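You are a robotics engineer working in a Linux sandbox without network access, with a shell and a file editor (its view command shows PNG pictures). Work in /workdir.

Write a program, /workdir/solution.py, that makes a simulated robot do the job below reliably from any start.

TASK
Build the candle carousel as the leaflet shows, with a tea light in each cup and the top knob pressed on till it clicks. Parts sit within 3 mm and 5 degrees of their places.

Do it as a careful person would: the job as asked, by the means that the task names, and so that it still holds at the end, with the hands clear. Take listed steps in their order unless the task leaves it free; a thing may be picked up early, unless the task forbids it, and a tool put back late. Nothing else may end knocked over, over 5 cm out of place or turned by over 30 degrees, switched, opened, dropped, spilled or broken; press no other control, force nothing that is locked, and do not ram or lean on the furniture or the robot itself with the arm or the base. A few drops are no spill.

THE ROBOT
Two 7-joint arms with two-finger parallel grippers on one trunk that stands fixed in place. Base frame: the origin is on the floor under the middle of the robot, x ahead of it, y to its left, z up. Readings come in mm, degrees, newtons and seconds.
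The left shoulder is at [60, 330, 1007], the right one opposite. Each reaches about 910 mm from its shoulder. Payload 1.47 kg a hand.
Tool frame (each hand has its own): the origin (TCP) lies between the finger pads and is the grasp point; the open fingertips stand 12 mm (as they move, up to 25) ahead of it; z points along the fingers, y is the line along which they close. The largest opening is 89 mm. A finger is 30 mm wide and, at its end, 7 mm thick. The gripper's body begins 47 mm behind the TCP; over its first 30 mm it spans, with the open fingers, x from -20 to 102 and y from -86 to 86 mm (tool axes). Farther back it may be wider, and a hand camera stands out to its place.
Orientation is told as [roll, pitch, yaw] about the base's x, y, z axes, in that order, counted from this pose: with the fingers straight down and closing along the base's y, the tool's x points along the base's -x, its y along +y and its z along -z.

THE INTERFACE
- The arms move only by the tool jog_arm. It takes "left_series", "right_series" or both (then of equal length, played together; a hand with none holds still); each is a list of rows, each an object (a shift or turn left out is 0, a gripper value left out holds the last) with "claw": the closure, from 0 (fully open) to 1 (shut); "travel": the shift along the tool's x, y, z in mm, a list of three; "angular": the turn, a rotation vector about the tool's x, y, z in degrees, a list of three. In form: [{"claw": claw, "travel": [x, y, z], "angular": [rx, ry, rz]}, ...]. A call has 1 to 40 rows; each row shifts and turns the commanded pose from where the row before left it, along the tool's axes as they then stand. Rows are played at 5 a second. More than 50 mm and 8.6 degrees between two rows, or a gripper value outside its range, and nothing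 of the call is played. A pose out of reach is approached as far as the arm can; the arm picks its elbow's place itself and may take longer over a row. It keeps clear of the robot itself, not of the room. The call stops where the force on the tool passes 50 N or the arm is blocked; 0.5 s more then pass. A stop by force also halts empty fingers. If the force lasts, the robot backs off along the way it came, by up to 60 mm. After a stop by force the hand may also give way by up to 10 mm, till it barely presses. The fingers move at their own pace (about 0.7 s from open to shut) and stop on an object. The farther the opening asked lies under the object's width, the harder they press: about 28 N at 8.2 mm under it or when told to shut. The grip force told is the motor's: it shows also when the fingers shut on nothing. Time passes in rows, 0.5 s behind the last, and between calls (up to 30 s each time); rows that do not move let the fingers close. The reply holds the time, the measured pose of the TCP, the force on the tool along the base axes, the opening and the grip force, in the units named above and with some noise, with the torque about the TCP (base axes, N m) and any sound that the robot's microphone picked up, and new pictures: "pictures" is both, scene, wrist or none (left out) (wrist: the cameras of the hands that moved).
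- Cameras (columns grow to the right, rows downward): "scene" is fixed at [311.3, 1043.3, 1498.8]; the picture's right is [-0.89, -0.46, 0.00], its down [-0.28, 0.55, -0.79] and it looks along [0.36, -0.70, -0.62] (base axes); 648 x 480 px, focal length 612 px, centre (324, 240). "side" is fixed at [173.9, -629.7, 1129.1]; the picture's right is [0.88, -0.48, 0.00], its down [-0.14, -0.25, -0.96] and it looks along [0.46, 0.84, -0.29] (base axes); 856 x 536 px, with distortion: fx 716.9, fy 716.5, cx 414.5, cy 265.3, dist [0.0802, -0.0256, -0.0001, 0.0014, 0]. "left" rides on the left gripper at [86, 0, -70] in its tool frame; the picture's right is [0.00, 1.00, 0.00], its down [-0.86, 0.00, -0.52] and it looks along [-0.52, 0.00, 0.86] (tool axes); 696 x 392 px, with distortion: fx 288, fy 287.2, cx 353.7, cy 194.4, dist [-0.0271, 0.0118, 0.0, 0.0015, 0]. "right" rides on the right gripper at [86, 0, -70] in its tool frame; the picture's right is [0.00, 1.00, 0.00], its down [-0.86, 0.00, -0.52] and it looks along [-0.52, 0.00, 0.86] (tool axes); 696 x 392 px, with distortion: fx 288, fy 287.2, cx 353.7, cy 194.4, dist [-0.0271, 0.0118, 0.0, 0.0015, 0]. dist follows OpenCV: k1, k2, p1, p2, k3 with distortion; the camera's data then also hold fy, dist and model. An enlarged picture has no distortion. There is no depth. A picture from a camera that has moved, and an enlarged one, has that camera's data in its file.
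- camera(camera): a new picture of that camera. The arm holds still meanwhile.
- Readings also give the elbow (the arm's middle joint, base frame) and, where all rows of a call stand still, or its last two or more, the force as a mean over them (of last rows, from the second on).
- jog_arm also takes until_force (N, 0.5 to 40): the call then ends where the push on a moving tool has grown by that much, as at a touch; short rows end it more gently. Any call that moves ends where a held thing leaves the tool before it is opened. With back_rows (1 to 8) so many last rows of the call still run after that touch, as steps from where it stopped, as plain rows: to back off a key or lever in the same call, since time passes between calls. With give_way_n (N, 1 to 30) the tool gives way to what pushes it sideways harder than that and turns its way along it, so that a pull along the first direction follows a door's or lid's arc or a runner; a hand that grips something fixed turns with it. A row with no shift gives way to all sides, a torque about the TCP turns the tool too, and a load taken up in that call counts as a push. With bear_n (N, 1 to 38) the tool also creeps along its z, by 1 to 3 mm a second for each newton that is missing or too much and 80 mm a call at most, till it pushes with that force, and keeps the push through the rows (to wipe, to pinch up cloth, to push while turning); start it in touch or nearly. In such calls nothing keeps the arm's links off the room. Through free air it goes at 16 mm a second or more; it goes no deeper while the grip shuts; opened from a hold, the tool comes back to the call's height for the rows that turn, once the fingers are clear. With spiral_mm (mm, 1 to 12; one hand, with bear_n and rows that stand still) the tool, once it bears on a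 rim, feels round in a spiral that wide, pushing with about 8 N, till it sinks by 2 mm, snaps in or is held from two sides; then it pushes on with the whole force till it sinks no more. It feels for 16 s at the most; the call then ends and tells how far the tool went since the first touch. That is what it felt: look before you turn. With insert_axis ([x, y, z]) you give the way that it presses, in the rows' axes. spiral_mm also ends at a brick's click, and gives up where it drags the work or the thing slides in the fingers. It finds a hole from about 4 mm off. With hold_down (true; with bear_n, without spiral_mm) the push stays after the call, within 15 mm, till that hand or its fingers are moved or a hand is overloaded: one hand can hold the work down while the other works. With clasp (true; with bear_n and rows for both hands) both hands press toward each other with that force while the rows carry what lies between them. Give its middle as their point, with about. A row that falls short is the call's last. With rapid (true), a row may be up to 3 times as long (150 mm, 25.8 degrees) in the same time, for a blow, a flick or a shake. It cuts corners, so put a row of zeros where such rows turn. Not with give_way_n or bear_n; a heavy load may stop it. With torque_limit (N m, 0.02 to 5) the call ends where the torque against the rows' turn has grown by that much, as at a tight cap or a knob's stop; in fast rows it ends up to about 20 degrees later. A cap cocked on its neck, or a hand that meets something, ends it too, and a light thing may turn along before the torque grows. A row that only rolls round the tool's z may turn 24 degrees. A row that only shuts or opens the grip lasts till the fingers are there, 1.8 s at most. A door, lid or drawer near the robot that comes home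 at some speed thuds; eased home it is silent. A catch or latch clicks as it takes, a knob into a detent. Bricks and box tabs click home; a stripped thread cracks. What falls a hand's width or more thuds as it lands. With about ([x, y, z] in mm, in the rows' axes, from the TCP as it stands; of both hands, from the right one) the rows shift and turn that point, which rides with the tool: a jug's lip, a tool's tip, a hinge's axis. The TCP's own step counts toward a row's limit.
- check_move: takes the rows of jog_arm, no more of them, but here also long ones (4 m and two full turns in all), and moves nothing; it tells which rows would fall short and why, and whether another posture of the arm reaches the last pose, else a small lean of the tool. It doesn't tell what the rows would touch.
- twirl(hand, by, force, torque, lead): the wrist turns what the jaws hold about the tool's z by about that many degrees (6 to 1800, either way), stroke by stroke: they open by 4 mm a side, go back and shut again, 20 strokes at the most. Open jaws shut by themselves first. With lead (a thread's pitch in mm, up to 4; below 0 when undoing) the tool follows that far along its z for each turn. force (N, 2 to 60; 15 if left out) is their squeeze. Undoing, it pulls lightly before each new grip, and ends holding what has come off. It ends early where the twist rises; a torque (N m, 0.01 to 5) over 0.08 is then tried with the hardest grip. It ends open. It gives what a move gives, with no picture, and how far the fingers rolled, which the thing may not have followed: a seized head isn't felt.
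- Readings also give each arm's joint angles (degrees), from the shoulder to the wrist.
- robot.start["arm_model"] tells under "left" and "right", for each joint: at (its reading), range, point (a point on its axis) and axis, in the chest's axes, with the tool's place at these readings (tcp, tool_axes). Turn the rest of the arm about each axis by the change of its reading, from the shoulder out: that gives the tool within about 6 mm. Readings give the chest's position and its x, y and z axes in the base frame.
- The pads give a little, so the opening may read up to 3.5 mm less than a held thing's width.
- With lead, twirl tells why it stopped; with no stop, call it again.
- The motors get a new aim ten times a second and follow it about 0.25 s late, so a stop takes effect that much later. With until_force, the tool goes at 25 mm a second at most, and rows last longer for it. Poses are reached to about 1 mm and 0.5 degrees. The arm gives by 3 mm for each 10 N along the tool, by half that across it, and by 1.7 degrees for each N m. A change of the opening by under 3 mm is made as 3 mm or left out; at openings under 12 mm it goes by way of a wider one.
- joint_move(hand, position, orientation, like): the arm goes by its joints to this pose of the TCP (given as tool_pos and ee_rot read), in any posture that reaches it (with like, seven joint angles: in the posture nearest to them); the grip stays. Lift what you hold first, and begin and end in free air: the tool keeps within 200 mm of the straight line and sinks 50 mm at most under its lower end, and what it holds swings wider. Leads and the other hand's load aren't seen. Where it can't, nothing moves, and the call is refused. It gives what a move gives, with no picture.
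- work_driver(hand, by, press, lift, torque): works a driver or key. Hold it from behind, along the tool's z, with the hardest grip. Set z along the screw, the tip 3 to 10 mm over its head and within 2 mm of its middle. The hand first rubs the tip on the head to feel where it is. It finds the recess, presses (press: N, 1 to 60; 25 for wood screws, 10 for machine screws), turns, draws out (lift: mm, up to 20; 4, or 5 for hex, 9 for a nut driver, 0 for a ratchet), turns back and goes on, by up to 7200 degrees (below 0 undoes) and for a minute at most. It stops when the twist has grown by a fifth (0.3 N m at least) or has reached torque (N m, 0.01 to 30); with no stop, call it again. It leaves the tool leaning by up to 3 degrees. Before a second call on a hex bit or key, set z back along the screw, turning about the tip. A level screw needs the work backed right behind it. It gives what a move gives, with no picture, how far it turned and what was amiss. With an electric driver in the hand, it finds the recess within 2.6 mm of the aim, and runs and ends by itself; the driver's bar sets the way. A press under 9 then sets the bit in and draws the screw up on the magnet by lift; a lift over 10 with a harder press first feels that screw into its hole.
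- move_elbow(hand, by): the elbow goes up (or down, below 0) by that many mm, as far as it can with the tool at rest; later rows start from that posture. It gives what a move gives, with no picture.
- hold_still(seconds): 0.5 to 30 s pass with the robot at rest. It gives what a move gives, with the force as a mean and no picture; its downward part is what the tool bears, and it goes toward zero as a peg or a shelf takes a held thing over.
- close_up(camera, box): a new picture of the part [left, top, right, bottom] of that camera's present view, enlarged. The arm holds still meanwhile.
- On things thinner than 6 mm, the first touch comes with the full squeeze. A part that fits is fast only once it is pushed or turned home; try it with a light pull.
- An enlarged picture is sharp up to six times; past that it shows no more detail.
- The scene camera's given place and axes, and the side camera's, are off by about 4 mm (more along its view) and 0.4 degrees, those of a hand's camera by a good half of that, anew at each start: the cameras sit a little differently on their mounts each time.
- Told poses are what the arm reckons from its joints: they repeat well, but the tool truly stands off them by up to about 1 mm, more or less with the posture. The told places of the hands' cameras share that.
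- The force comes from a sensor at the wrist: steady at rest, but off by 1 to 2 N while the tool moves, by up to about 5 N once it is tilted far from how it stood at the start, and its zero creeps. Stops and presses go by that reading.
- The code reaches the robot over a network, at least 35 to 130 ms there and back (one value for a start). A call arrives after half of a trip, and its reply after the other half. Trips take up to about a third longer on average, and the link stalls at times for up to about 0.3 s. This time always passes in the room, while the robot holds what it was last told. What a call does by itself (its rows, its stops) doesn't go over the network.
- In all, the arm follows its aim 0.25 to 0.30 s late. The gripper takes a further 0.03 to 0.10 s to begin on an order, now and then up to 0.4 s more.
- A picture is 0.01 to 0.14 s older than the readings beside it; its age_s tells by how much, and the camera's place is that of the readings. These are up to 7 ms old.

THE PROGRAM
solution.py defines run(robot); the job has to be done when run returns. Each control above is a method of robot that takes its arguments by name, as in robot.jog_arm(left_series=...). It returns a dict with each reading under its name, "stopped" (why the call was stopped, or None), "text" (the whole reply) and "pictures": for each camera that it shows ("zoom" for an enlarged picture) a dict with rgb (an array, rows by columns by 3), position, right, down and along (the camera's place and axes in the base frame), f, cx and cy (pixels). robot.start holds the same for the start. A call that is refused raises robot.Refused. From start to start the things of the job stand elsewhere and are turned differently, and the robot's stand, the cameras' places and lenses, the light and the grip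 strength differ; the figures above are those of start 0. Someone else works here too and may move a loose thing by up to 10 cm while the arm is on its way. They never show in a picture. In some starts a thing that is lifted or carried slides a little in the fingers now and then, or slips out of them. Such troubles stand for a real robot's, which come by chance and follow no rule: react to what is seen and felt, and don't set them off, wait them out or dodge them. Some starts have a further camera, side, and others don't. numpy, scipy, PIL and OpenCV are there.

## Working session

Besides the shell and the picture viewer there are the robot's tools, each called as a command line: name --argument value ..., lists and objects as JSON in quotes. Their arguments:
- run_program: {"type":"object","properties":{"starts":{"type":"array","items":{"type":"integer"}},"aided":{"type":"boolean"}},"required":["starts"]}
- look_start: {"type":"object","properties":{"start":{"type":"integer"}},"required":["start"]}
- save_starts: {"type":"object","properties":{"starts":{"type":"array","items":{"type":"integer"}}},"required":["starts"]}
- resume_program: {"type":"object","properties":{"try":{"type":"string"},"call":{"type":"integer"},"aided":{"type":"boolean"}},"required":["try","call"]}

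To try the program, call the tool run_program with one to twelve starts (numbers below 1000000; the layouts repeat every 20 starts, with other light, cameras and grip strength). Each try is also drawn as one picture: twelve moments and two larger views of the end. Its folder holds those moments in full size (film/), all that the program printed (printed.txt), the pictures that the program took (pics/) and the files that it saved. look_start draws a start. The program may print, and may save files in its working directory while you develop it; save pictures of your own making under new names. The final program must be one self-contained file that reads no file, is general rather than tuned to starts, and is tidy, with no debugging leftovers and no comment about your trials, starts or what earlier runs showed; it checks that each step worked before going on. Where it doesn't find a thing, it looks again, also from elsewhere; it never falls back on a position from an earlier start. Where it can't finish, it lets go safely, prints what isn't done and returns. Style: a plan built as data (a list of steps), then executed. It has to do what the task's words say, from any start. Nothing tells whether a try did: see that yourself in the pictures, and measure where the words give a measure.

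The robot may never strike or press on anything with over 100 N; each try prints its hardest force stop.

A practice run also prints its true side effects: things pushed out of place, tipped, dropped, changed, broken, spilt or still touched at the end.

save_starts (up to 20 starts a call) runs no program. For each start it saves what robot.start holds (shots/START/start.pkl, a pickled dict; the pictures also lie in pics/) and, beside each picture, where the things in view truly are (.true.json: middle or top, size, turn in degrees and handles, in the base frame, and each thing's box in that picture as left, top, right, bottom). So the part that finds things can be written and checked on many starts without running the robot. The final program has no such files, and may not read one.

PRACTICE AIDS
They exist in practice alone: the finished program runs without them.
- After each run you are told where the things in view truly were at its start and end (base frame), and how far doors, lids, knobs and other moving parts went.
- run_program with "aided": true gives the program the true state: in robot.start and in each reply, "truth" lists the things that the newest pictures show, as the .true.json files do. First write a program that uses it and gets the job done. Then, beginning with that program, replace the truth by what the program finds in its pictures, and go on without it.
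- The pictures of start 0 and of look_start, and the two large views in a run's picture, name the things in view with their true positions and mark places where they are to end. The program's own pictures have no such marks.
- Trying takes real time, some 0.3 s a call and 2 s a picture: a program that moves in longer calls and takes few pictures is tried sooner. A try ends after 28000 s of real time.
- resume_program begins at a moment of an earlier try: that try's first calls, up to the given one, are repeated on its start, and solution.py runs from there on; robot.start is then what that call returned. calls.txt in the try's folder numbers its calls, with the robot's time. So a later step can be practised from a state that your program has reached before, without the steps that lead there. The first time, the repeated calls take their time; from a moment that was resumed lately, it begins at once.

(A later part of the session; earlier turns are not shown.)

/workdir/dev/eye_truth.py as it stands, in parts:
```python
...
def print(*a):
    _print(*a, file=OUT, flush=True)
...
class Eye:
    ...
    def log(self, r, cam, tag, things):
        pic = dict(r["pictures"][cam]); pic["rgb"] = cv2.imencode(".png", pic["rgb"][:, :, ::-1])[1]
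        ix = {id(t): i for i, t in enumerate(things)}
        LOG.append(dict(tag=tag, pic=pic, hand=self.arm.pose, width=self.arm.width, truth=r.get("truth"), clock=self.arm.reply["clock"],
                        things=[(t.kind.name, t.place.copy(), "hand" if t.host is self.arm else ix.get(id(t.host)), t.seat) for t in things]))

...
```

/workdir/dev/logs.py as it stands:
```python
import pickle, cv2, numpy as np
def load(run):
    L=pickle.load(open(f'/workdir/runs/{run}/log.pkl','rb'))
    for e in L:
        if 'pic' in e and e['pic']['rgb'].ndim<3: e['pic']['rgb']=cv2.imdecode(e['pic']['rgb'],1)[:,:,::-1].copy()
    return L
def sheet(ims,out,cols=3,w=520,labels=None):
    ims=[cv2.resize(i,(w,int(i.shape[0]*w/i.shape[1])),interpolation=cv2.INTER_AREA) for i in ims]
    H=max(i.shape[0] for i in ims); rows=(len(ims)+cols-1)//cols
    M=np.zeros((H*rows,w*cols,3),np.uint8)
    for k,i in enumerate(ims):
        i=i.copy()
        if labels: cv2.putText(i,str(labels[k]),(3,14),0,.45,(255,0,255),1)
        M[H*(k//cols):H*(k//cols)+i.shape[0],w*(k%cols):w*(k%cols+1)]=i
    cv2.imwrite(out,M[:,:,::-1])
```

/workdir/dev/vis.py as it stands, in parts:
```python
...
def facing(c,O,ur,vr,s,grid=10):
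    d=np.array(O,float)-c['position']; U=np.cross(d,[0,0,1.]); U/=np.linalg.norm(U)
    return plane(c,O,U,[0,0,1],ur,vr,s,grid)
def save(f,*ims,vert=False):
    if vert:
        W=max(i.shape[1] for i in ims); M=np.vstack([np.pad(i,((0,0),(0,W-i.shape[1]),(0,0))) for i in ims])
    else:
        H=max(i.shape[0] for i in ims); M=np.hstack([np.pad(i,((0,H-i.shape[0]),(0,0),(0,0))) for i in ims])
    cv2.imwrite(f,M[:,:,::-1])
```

View /tmp/s1.png

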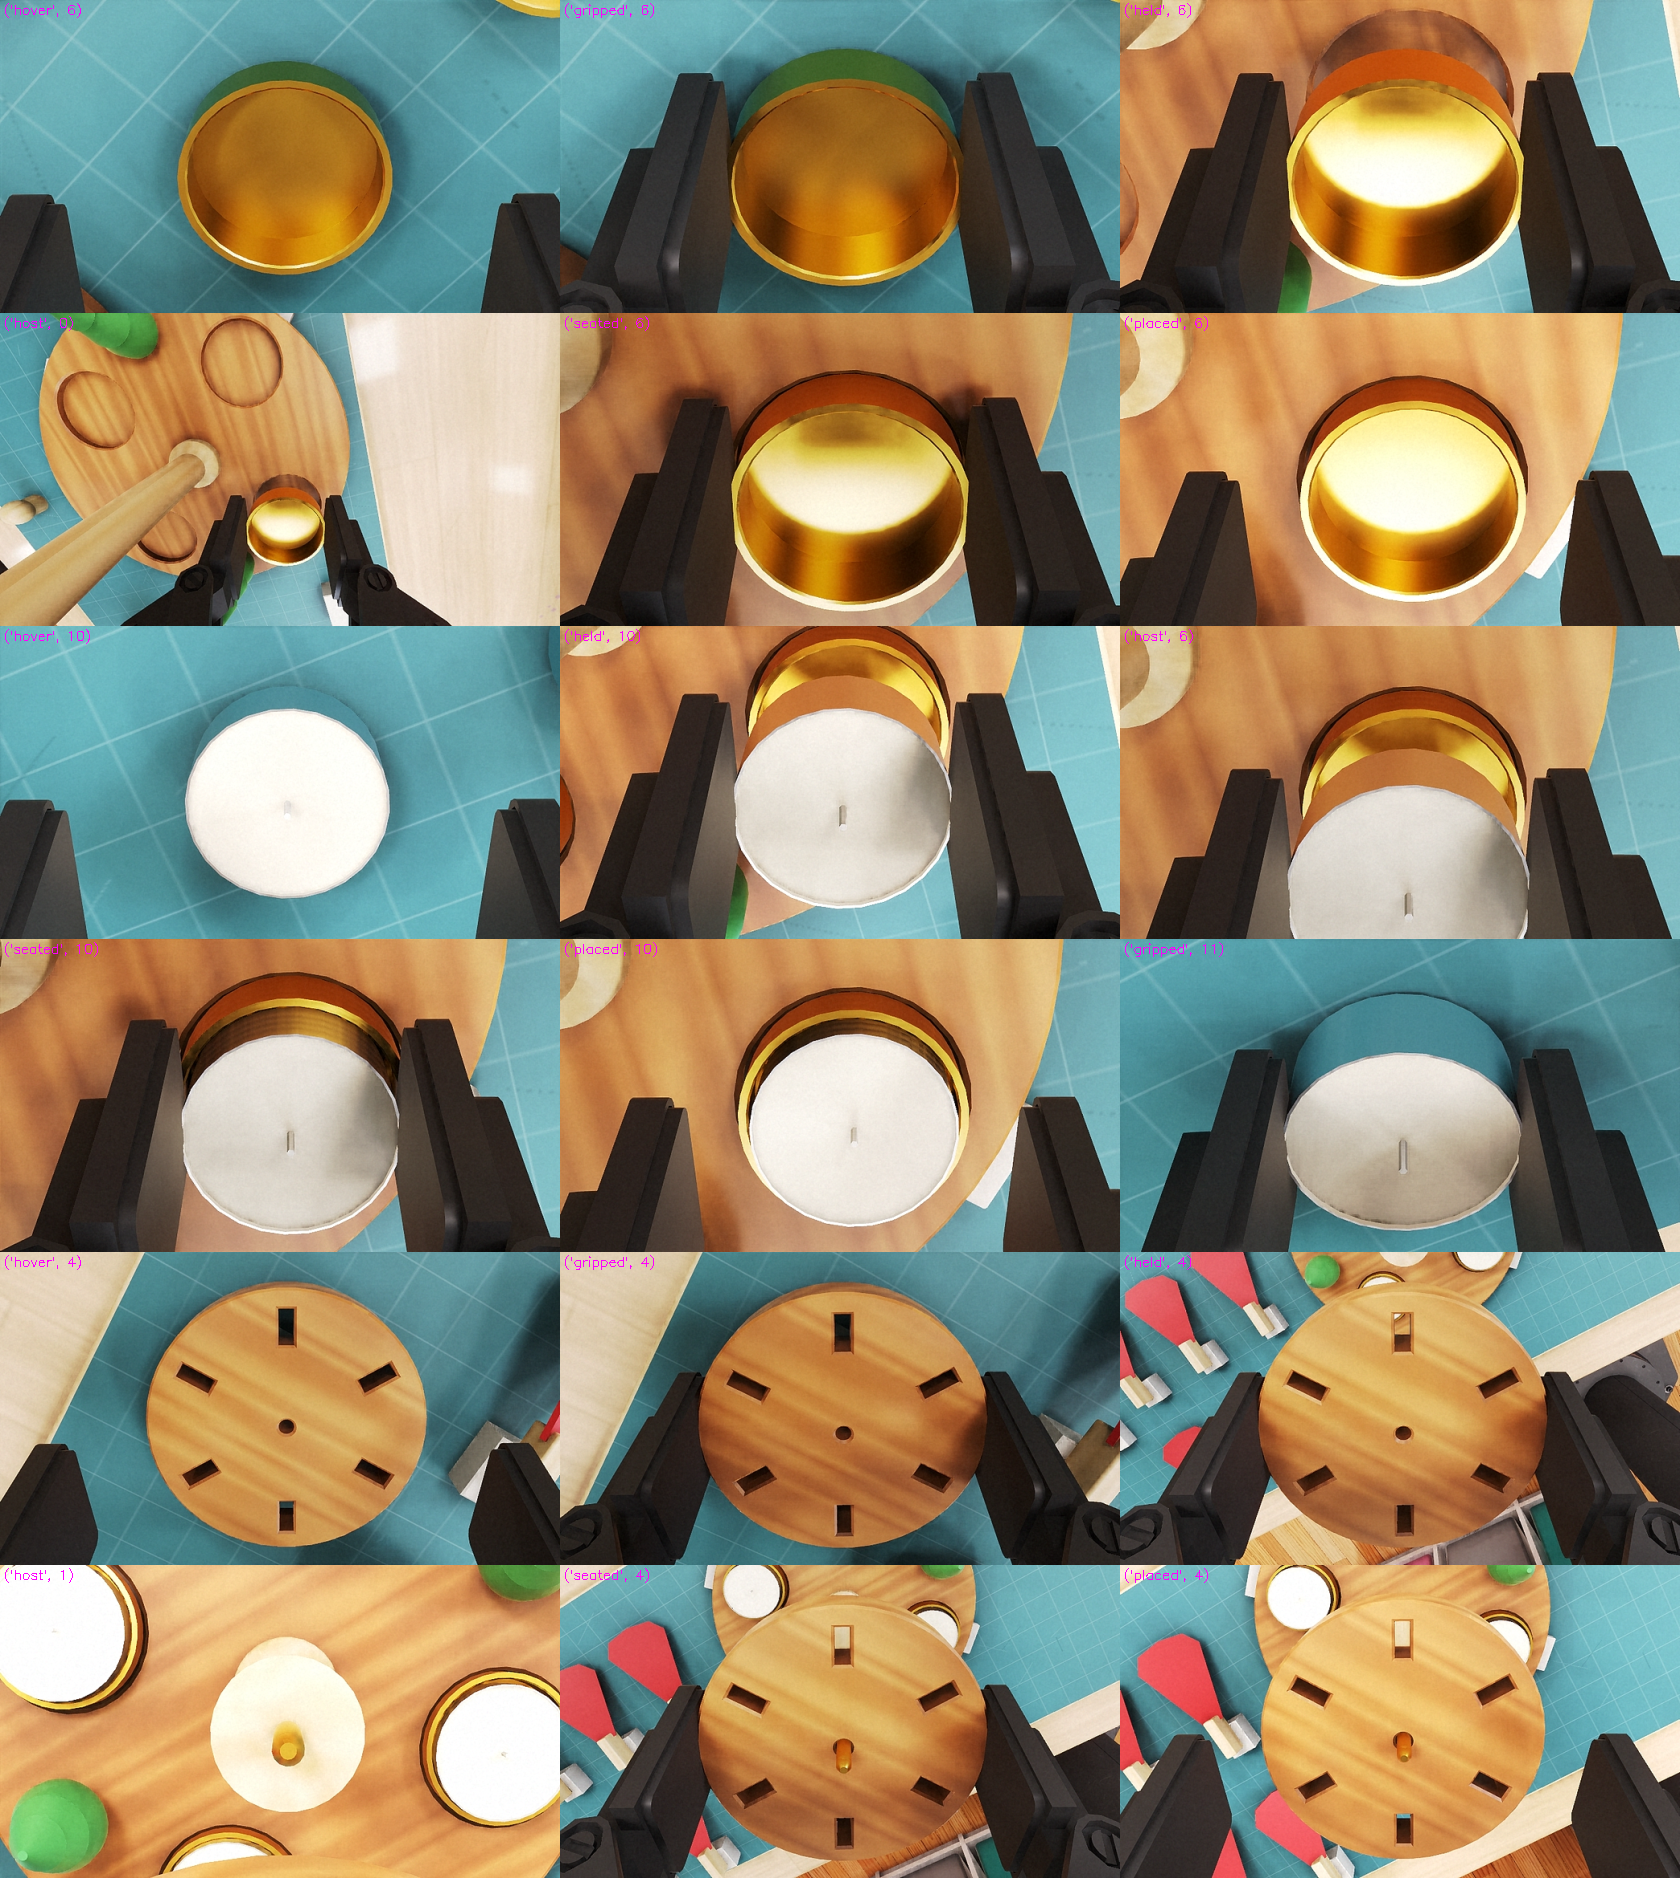

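View /tmp/s2.png

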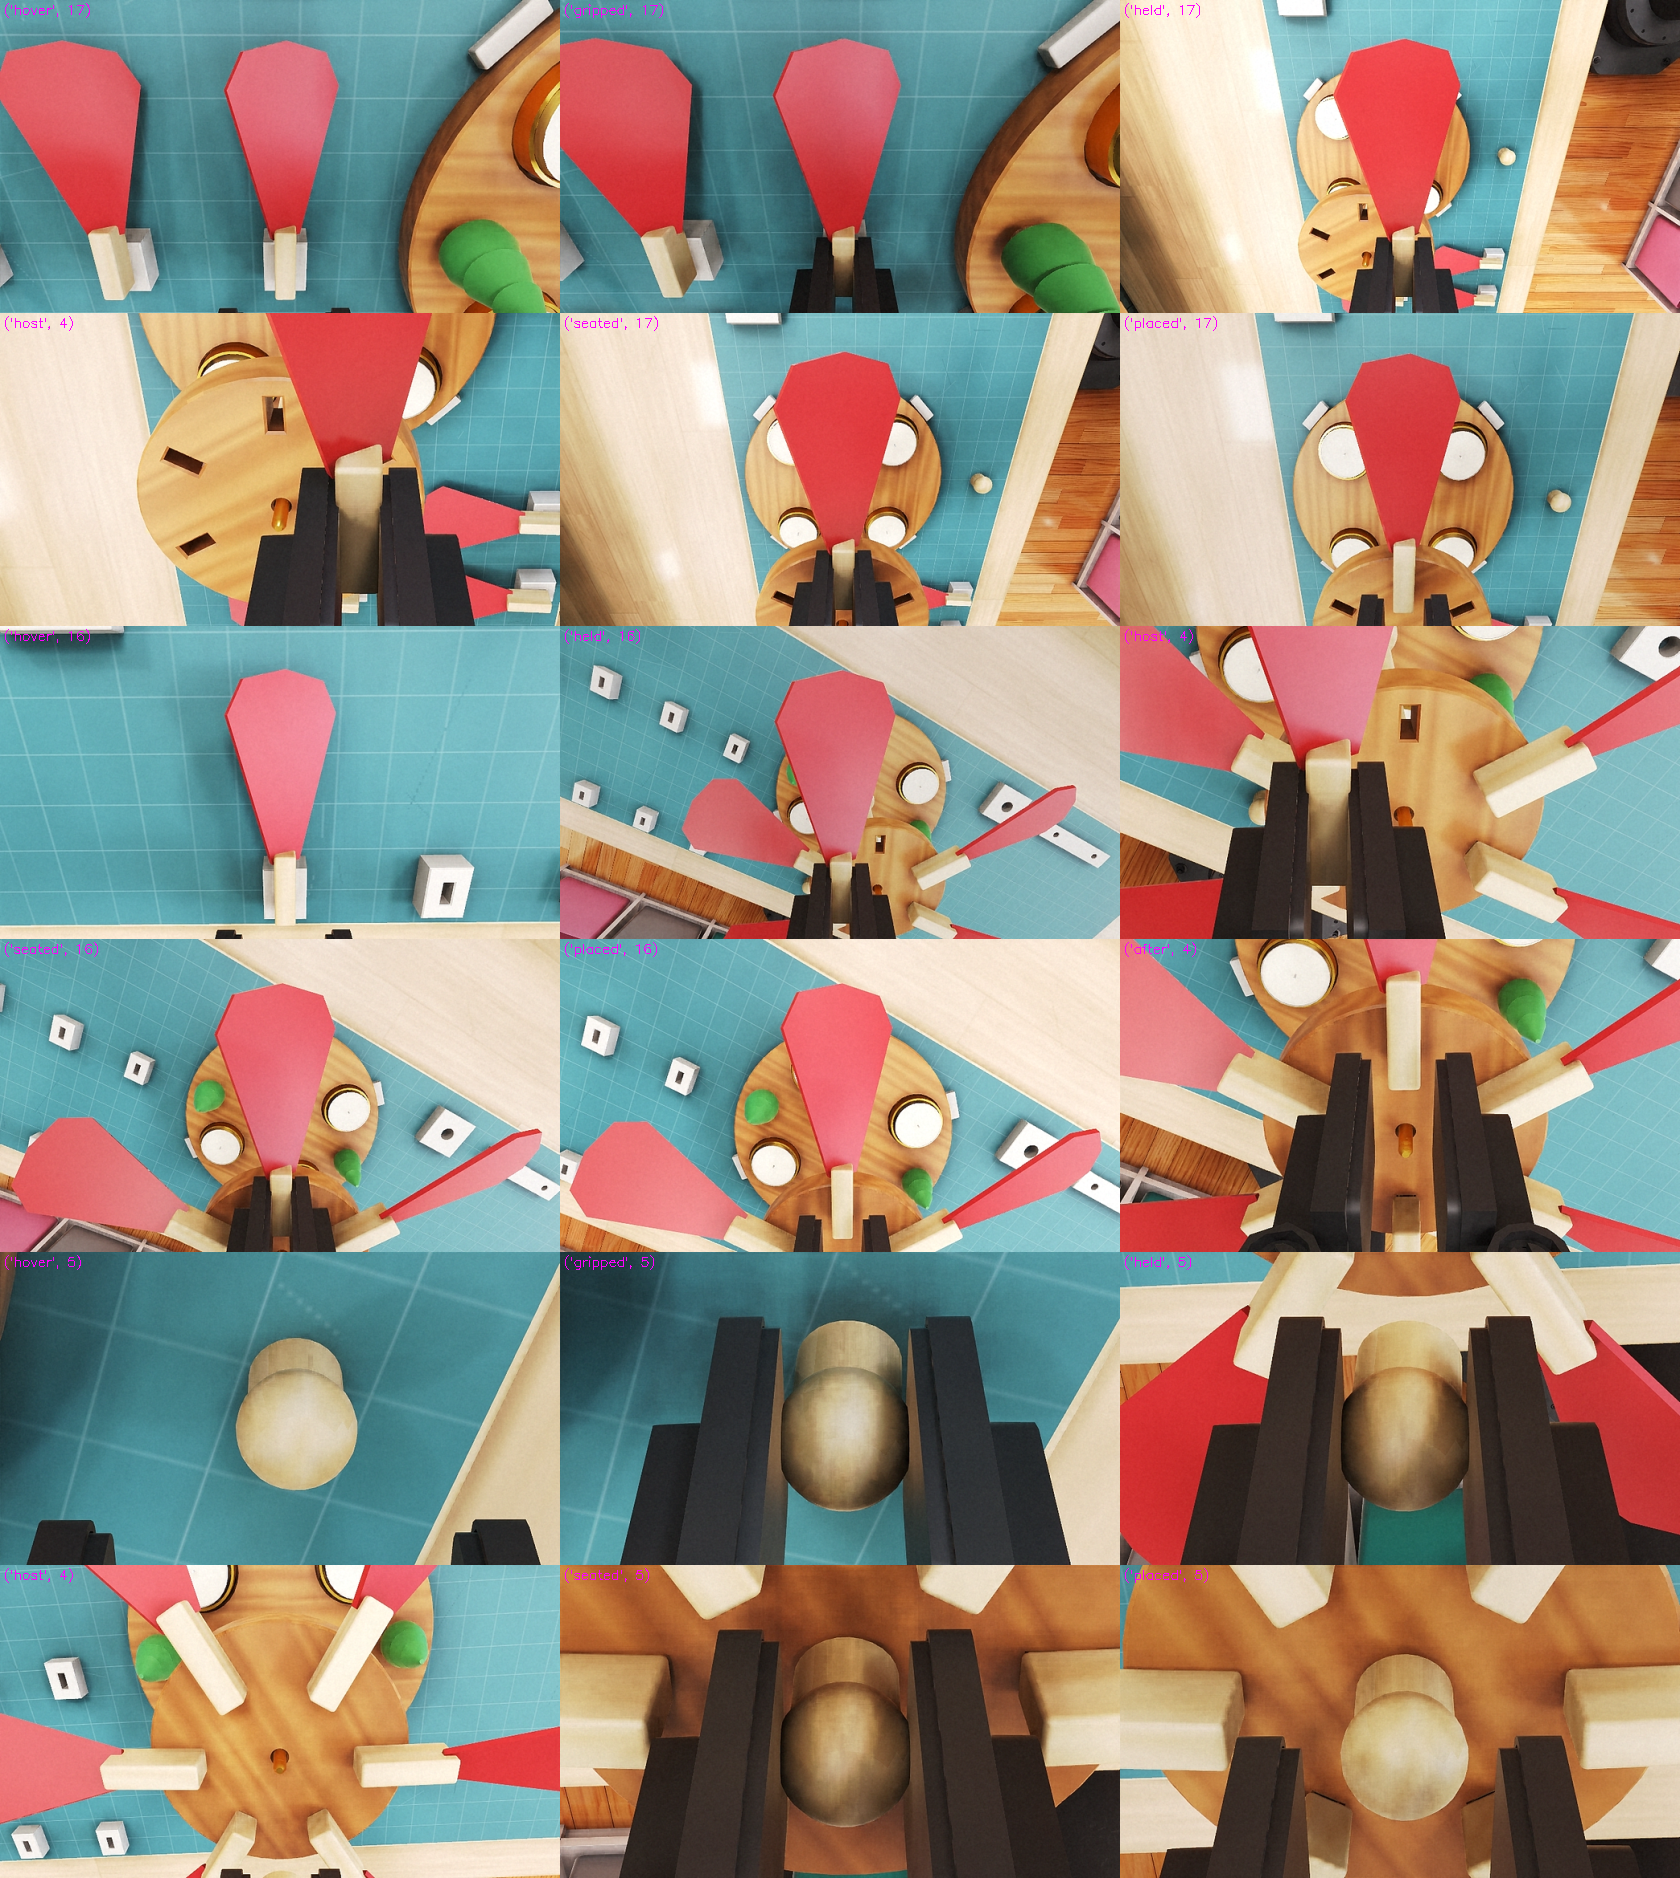

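```bash
cd /workdir/dev && cat >> logs.py <<'E'
RUNS=['011_start0','012_start1','012_start2']+[f'013_start{i}' for i in range(3,8)]+[f'014_start{i}' for i in range(8,20)]
_C={}
def raw(run):
    if run not in _C: _C[run]=pickle.load(open(f'/workdir/runs/{run}/log.pkl','rb'))
    return _C[run]
def pic(e):
    p=dict(e['pic'])
    if p['rgb'].ndim<3: p['rgb']=cv2.imdecode(p['rgb'],1)[:,:,::-1].copy()
    return p
def find(run,*tag):
    return [e for e in raw(run) if e['tag'][:len(tag)]==tag]
E
python3 -c "
from logs import *
sheet([pic(find(r,'survey')[0])['rgb'] for r in RUNS],'/tmp/s1.png',4,460,RUNS)
"
```

```text
(no output)
```

View /tmp/s1.png

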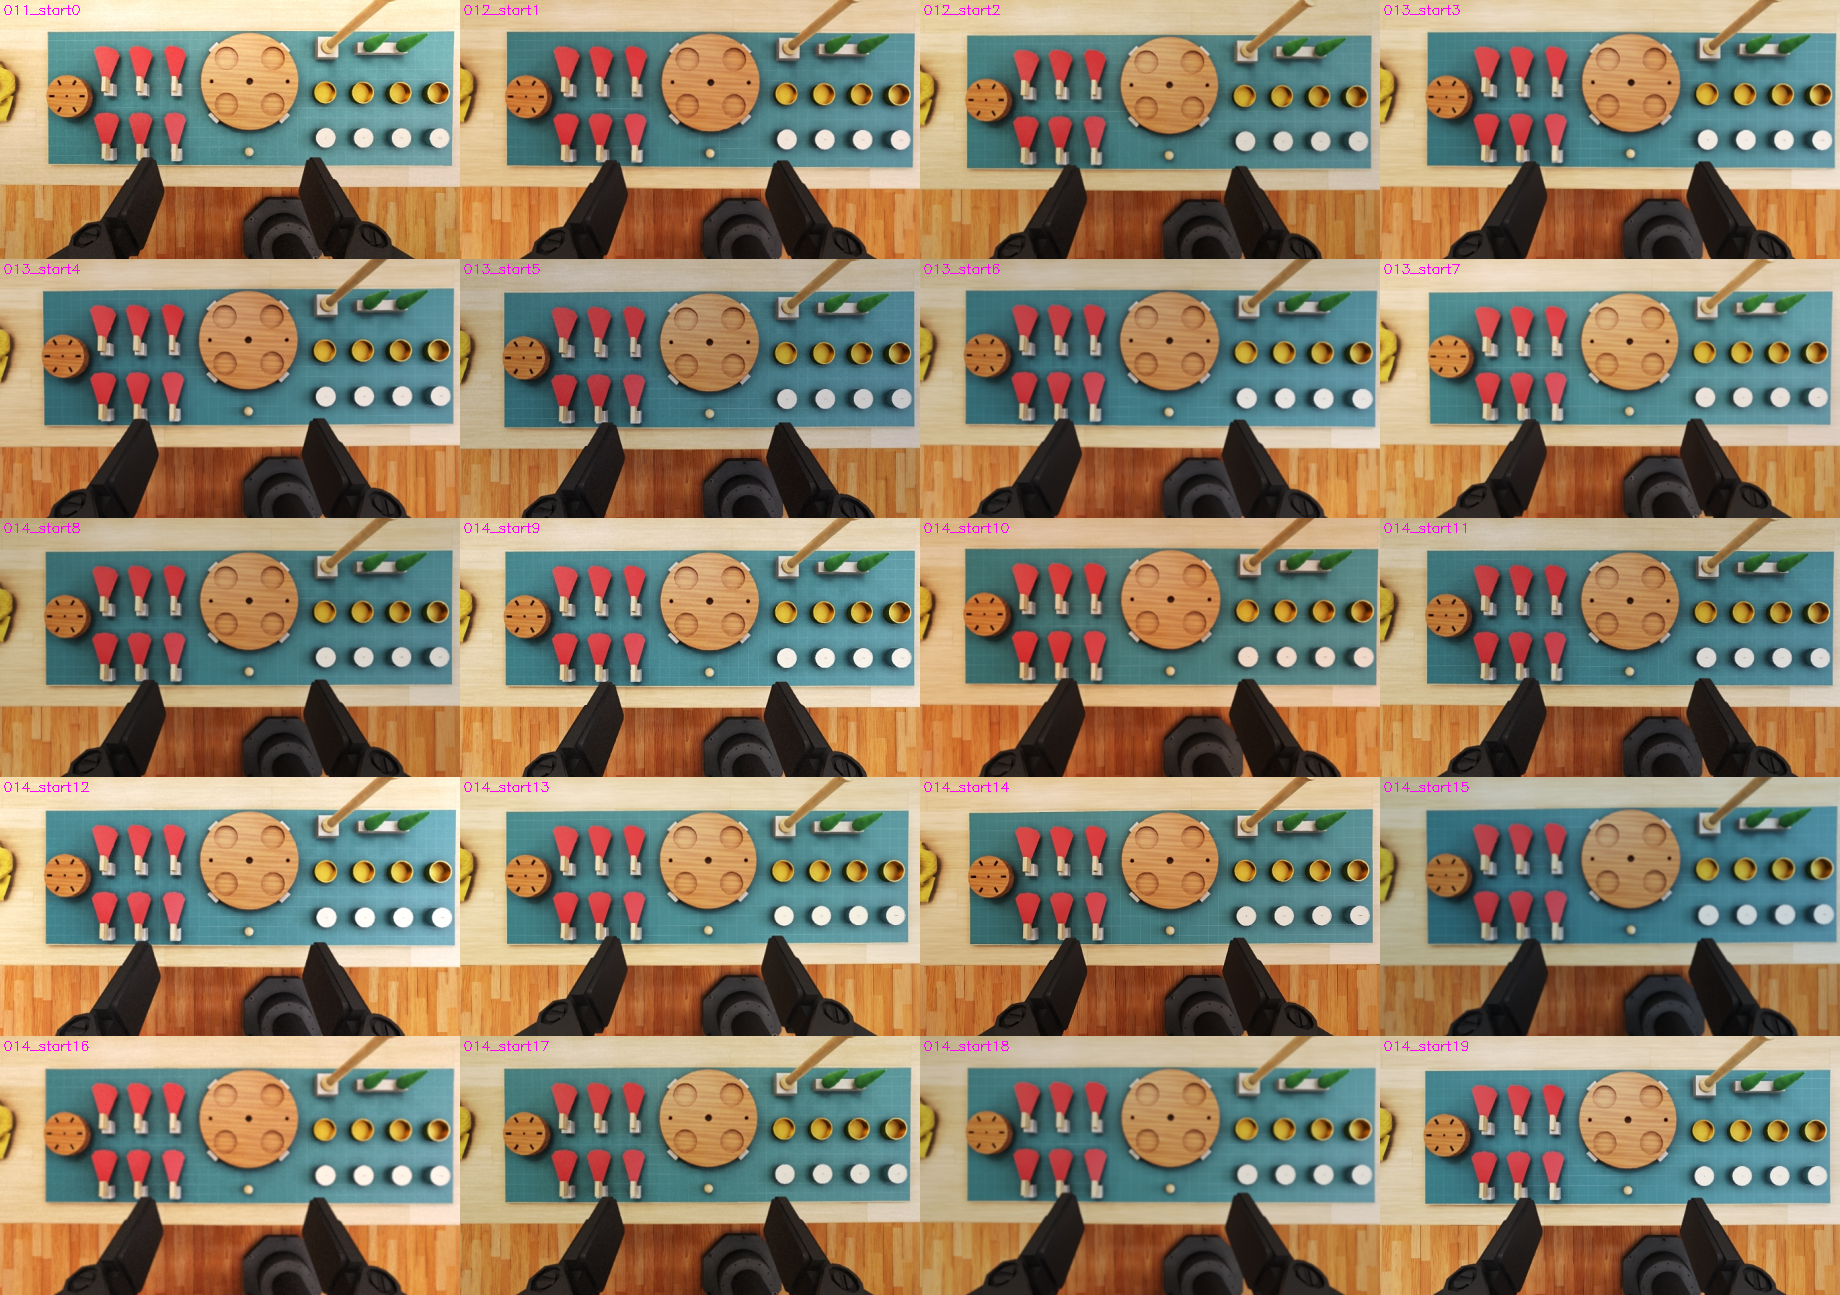

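```bash
cd /workdir && for r in 005_start0 006_start1 007_start0 008_start0 009_start2 010_start0; do echo $r $(ls runs/$r/pics/*.png | wc -l); done; cd dev; python3 -c "
from logs import *
import glob
F=[f for r in ('005_start0','006_start1','007_start0') for f in sorted(glob.glob(f'/workdir/runs/{r}/pics/*.png'))]
print(len(F))
sheet([cv2.imread(f)[:,:,::-1] for f in F[:64]],'/tmp/s1.png',8,230,[f[14:17]+f.split('/')[-1][:8] for f in F[:64]])
"
```

```text
005_start0 9
006_start1 4
007_start0 33
008_start0 65
009_start2 4
010_start0 37
46
```

View /tmp/s1.png

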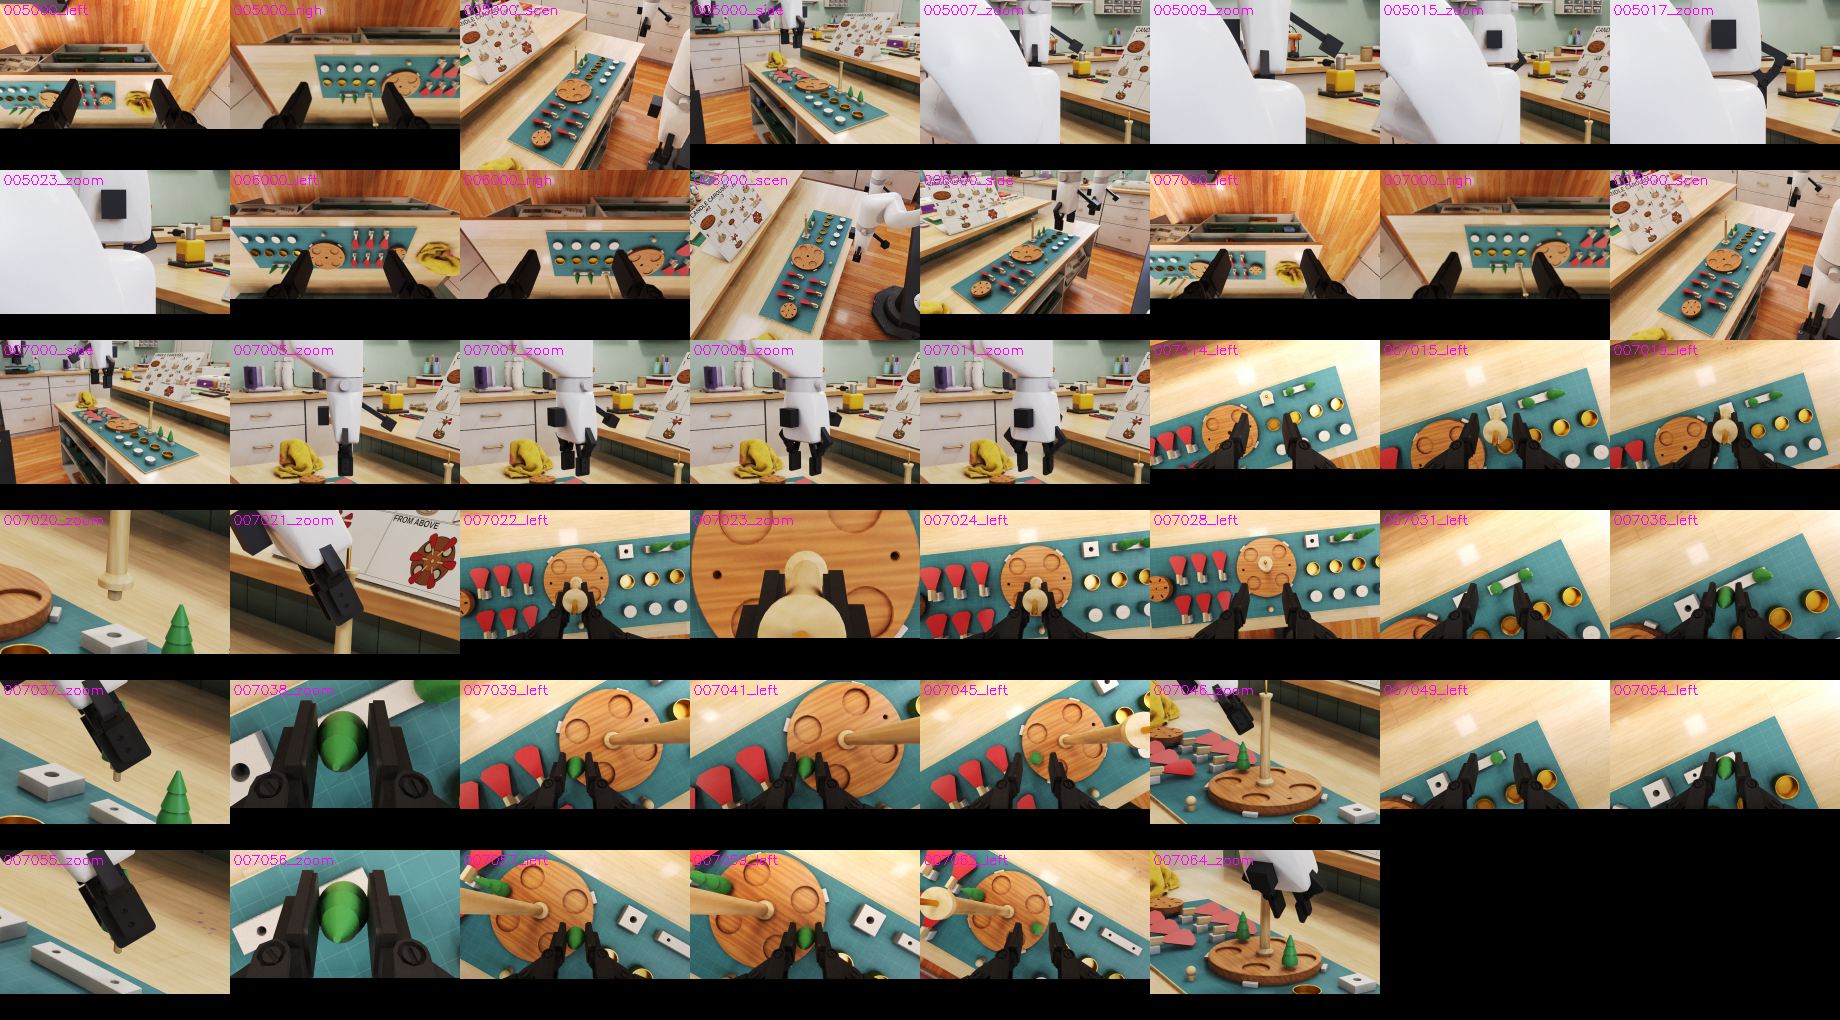

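```bash
cd /workdir/dev && python3 -c "
from vis import *
R='/workdir/runs/007_start0/pics/'
c=load(R+'020_zoom'); a=facing(c,[795,17,738],(-20,20),(-5,62),12,5)
b=facing(c,[795,95,740],(-22,22),(20,87),12,5)
c=load(R+'046_zoom'); d=facing(c,[725,250,744],(-20,20),(118,185),12,5); e=facing(c,[589,250,726],(-20,20),(-10,57),12,5)
save('/tmp/s1.png',a,b,d,e)
"
```

```text
(no output)
```

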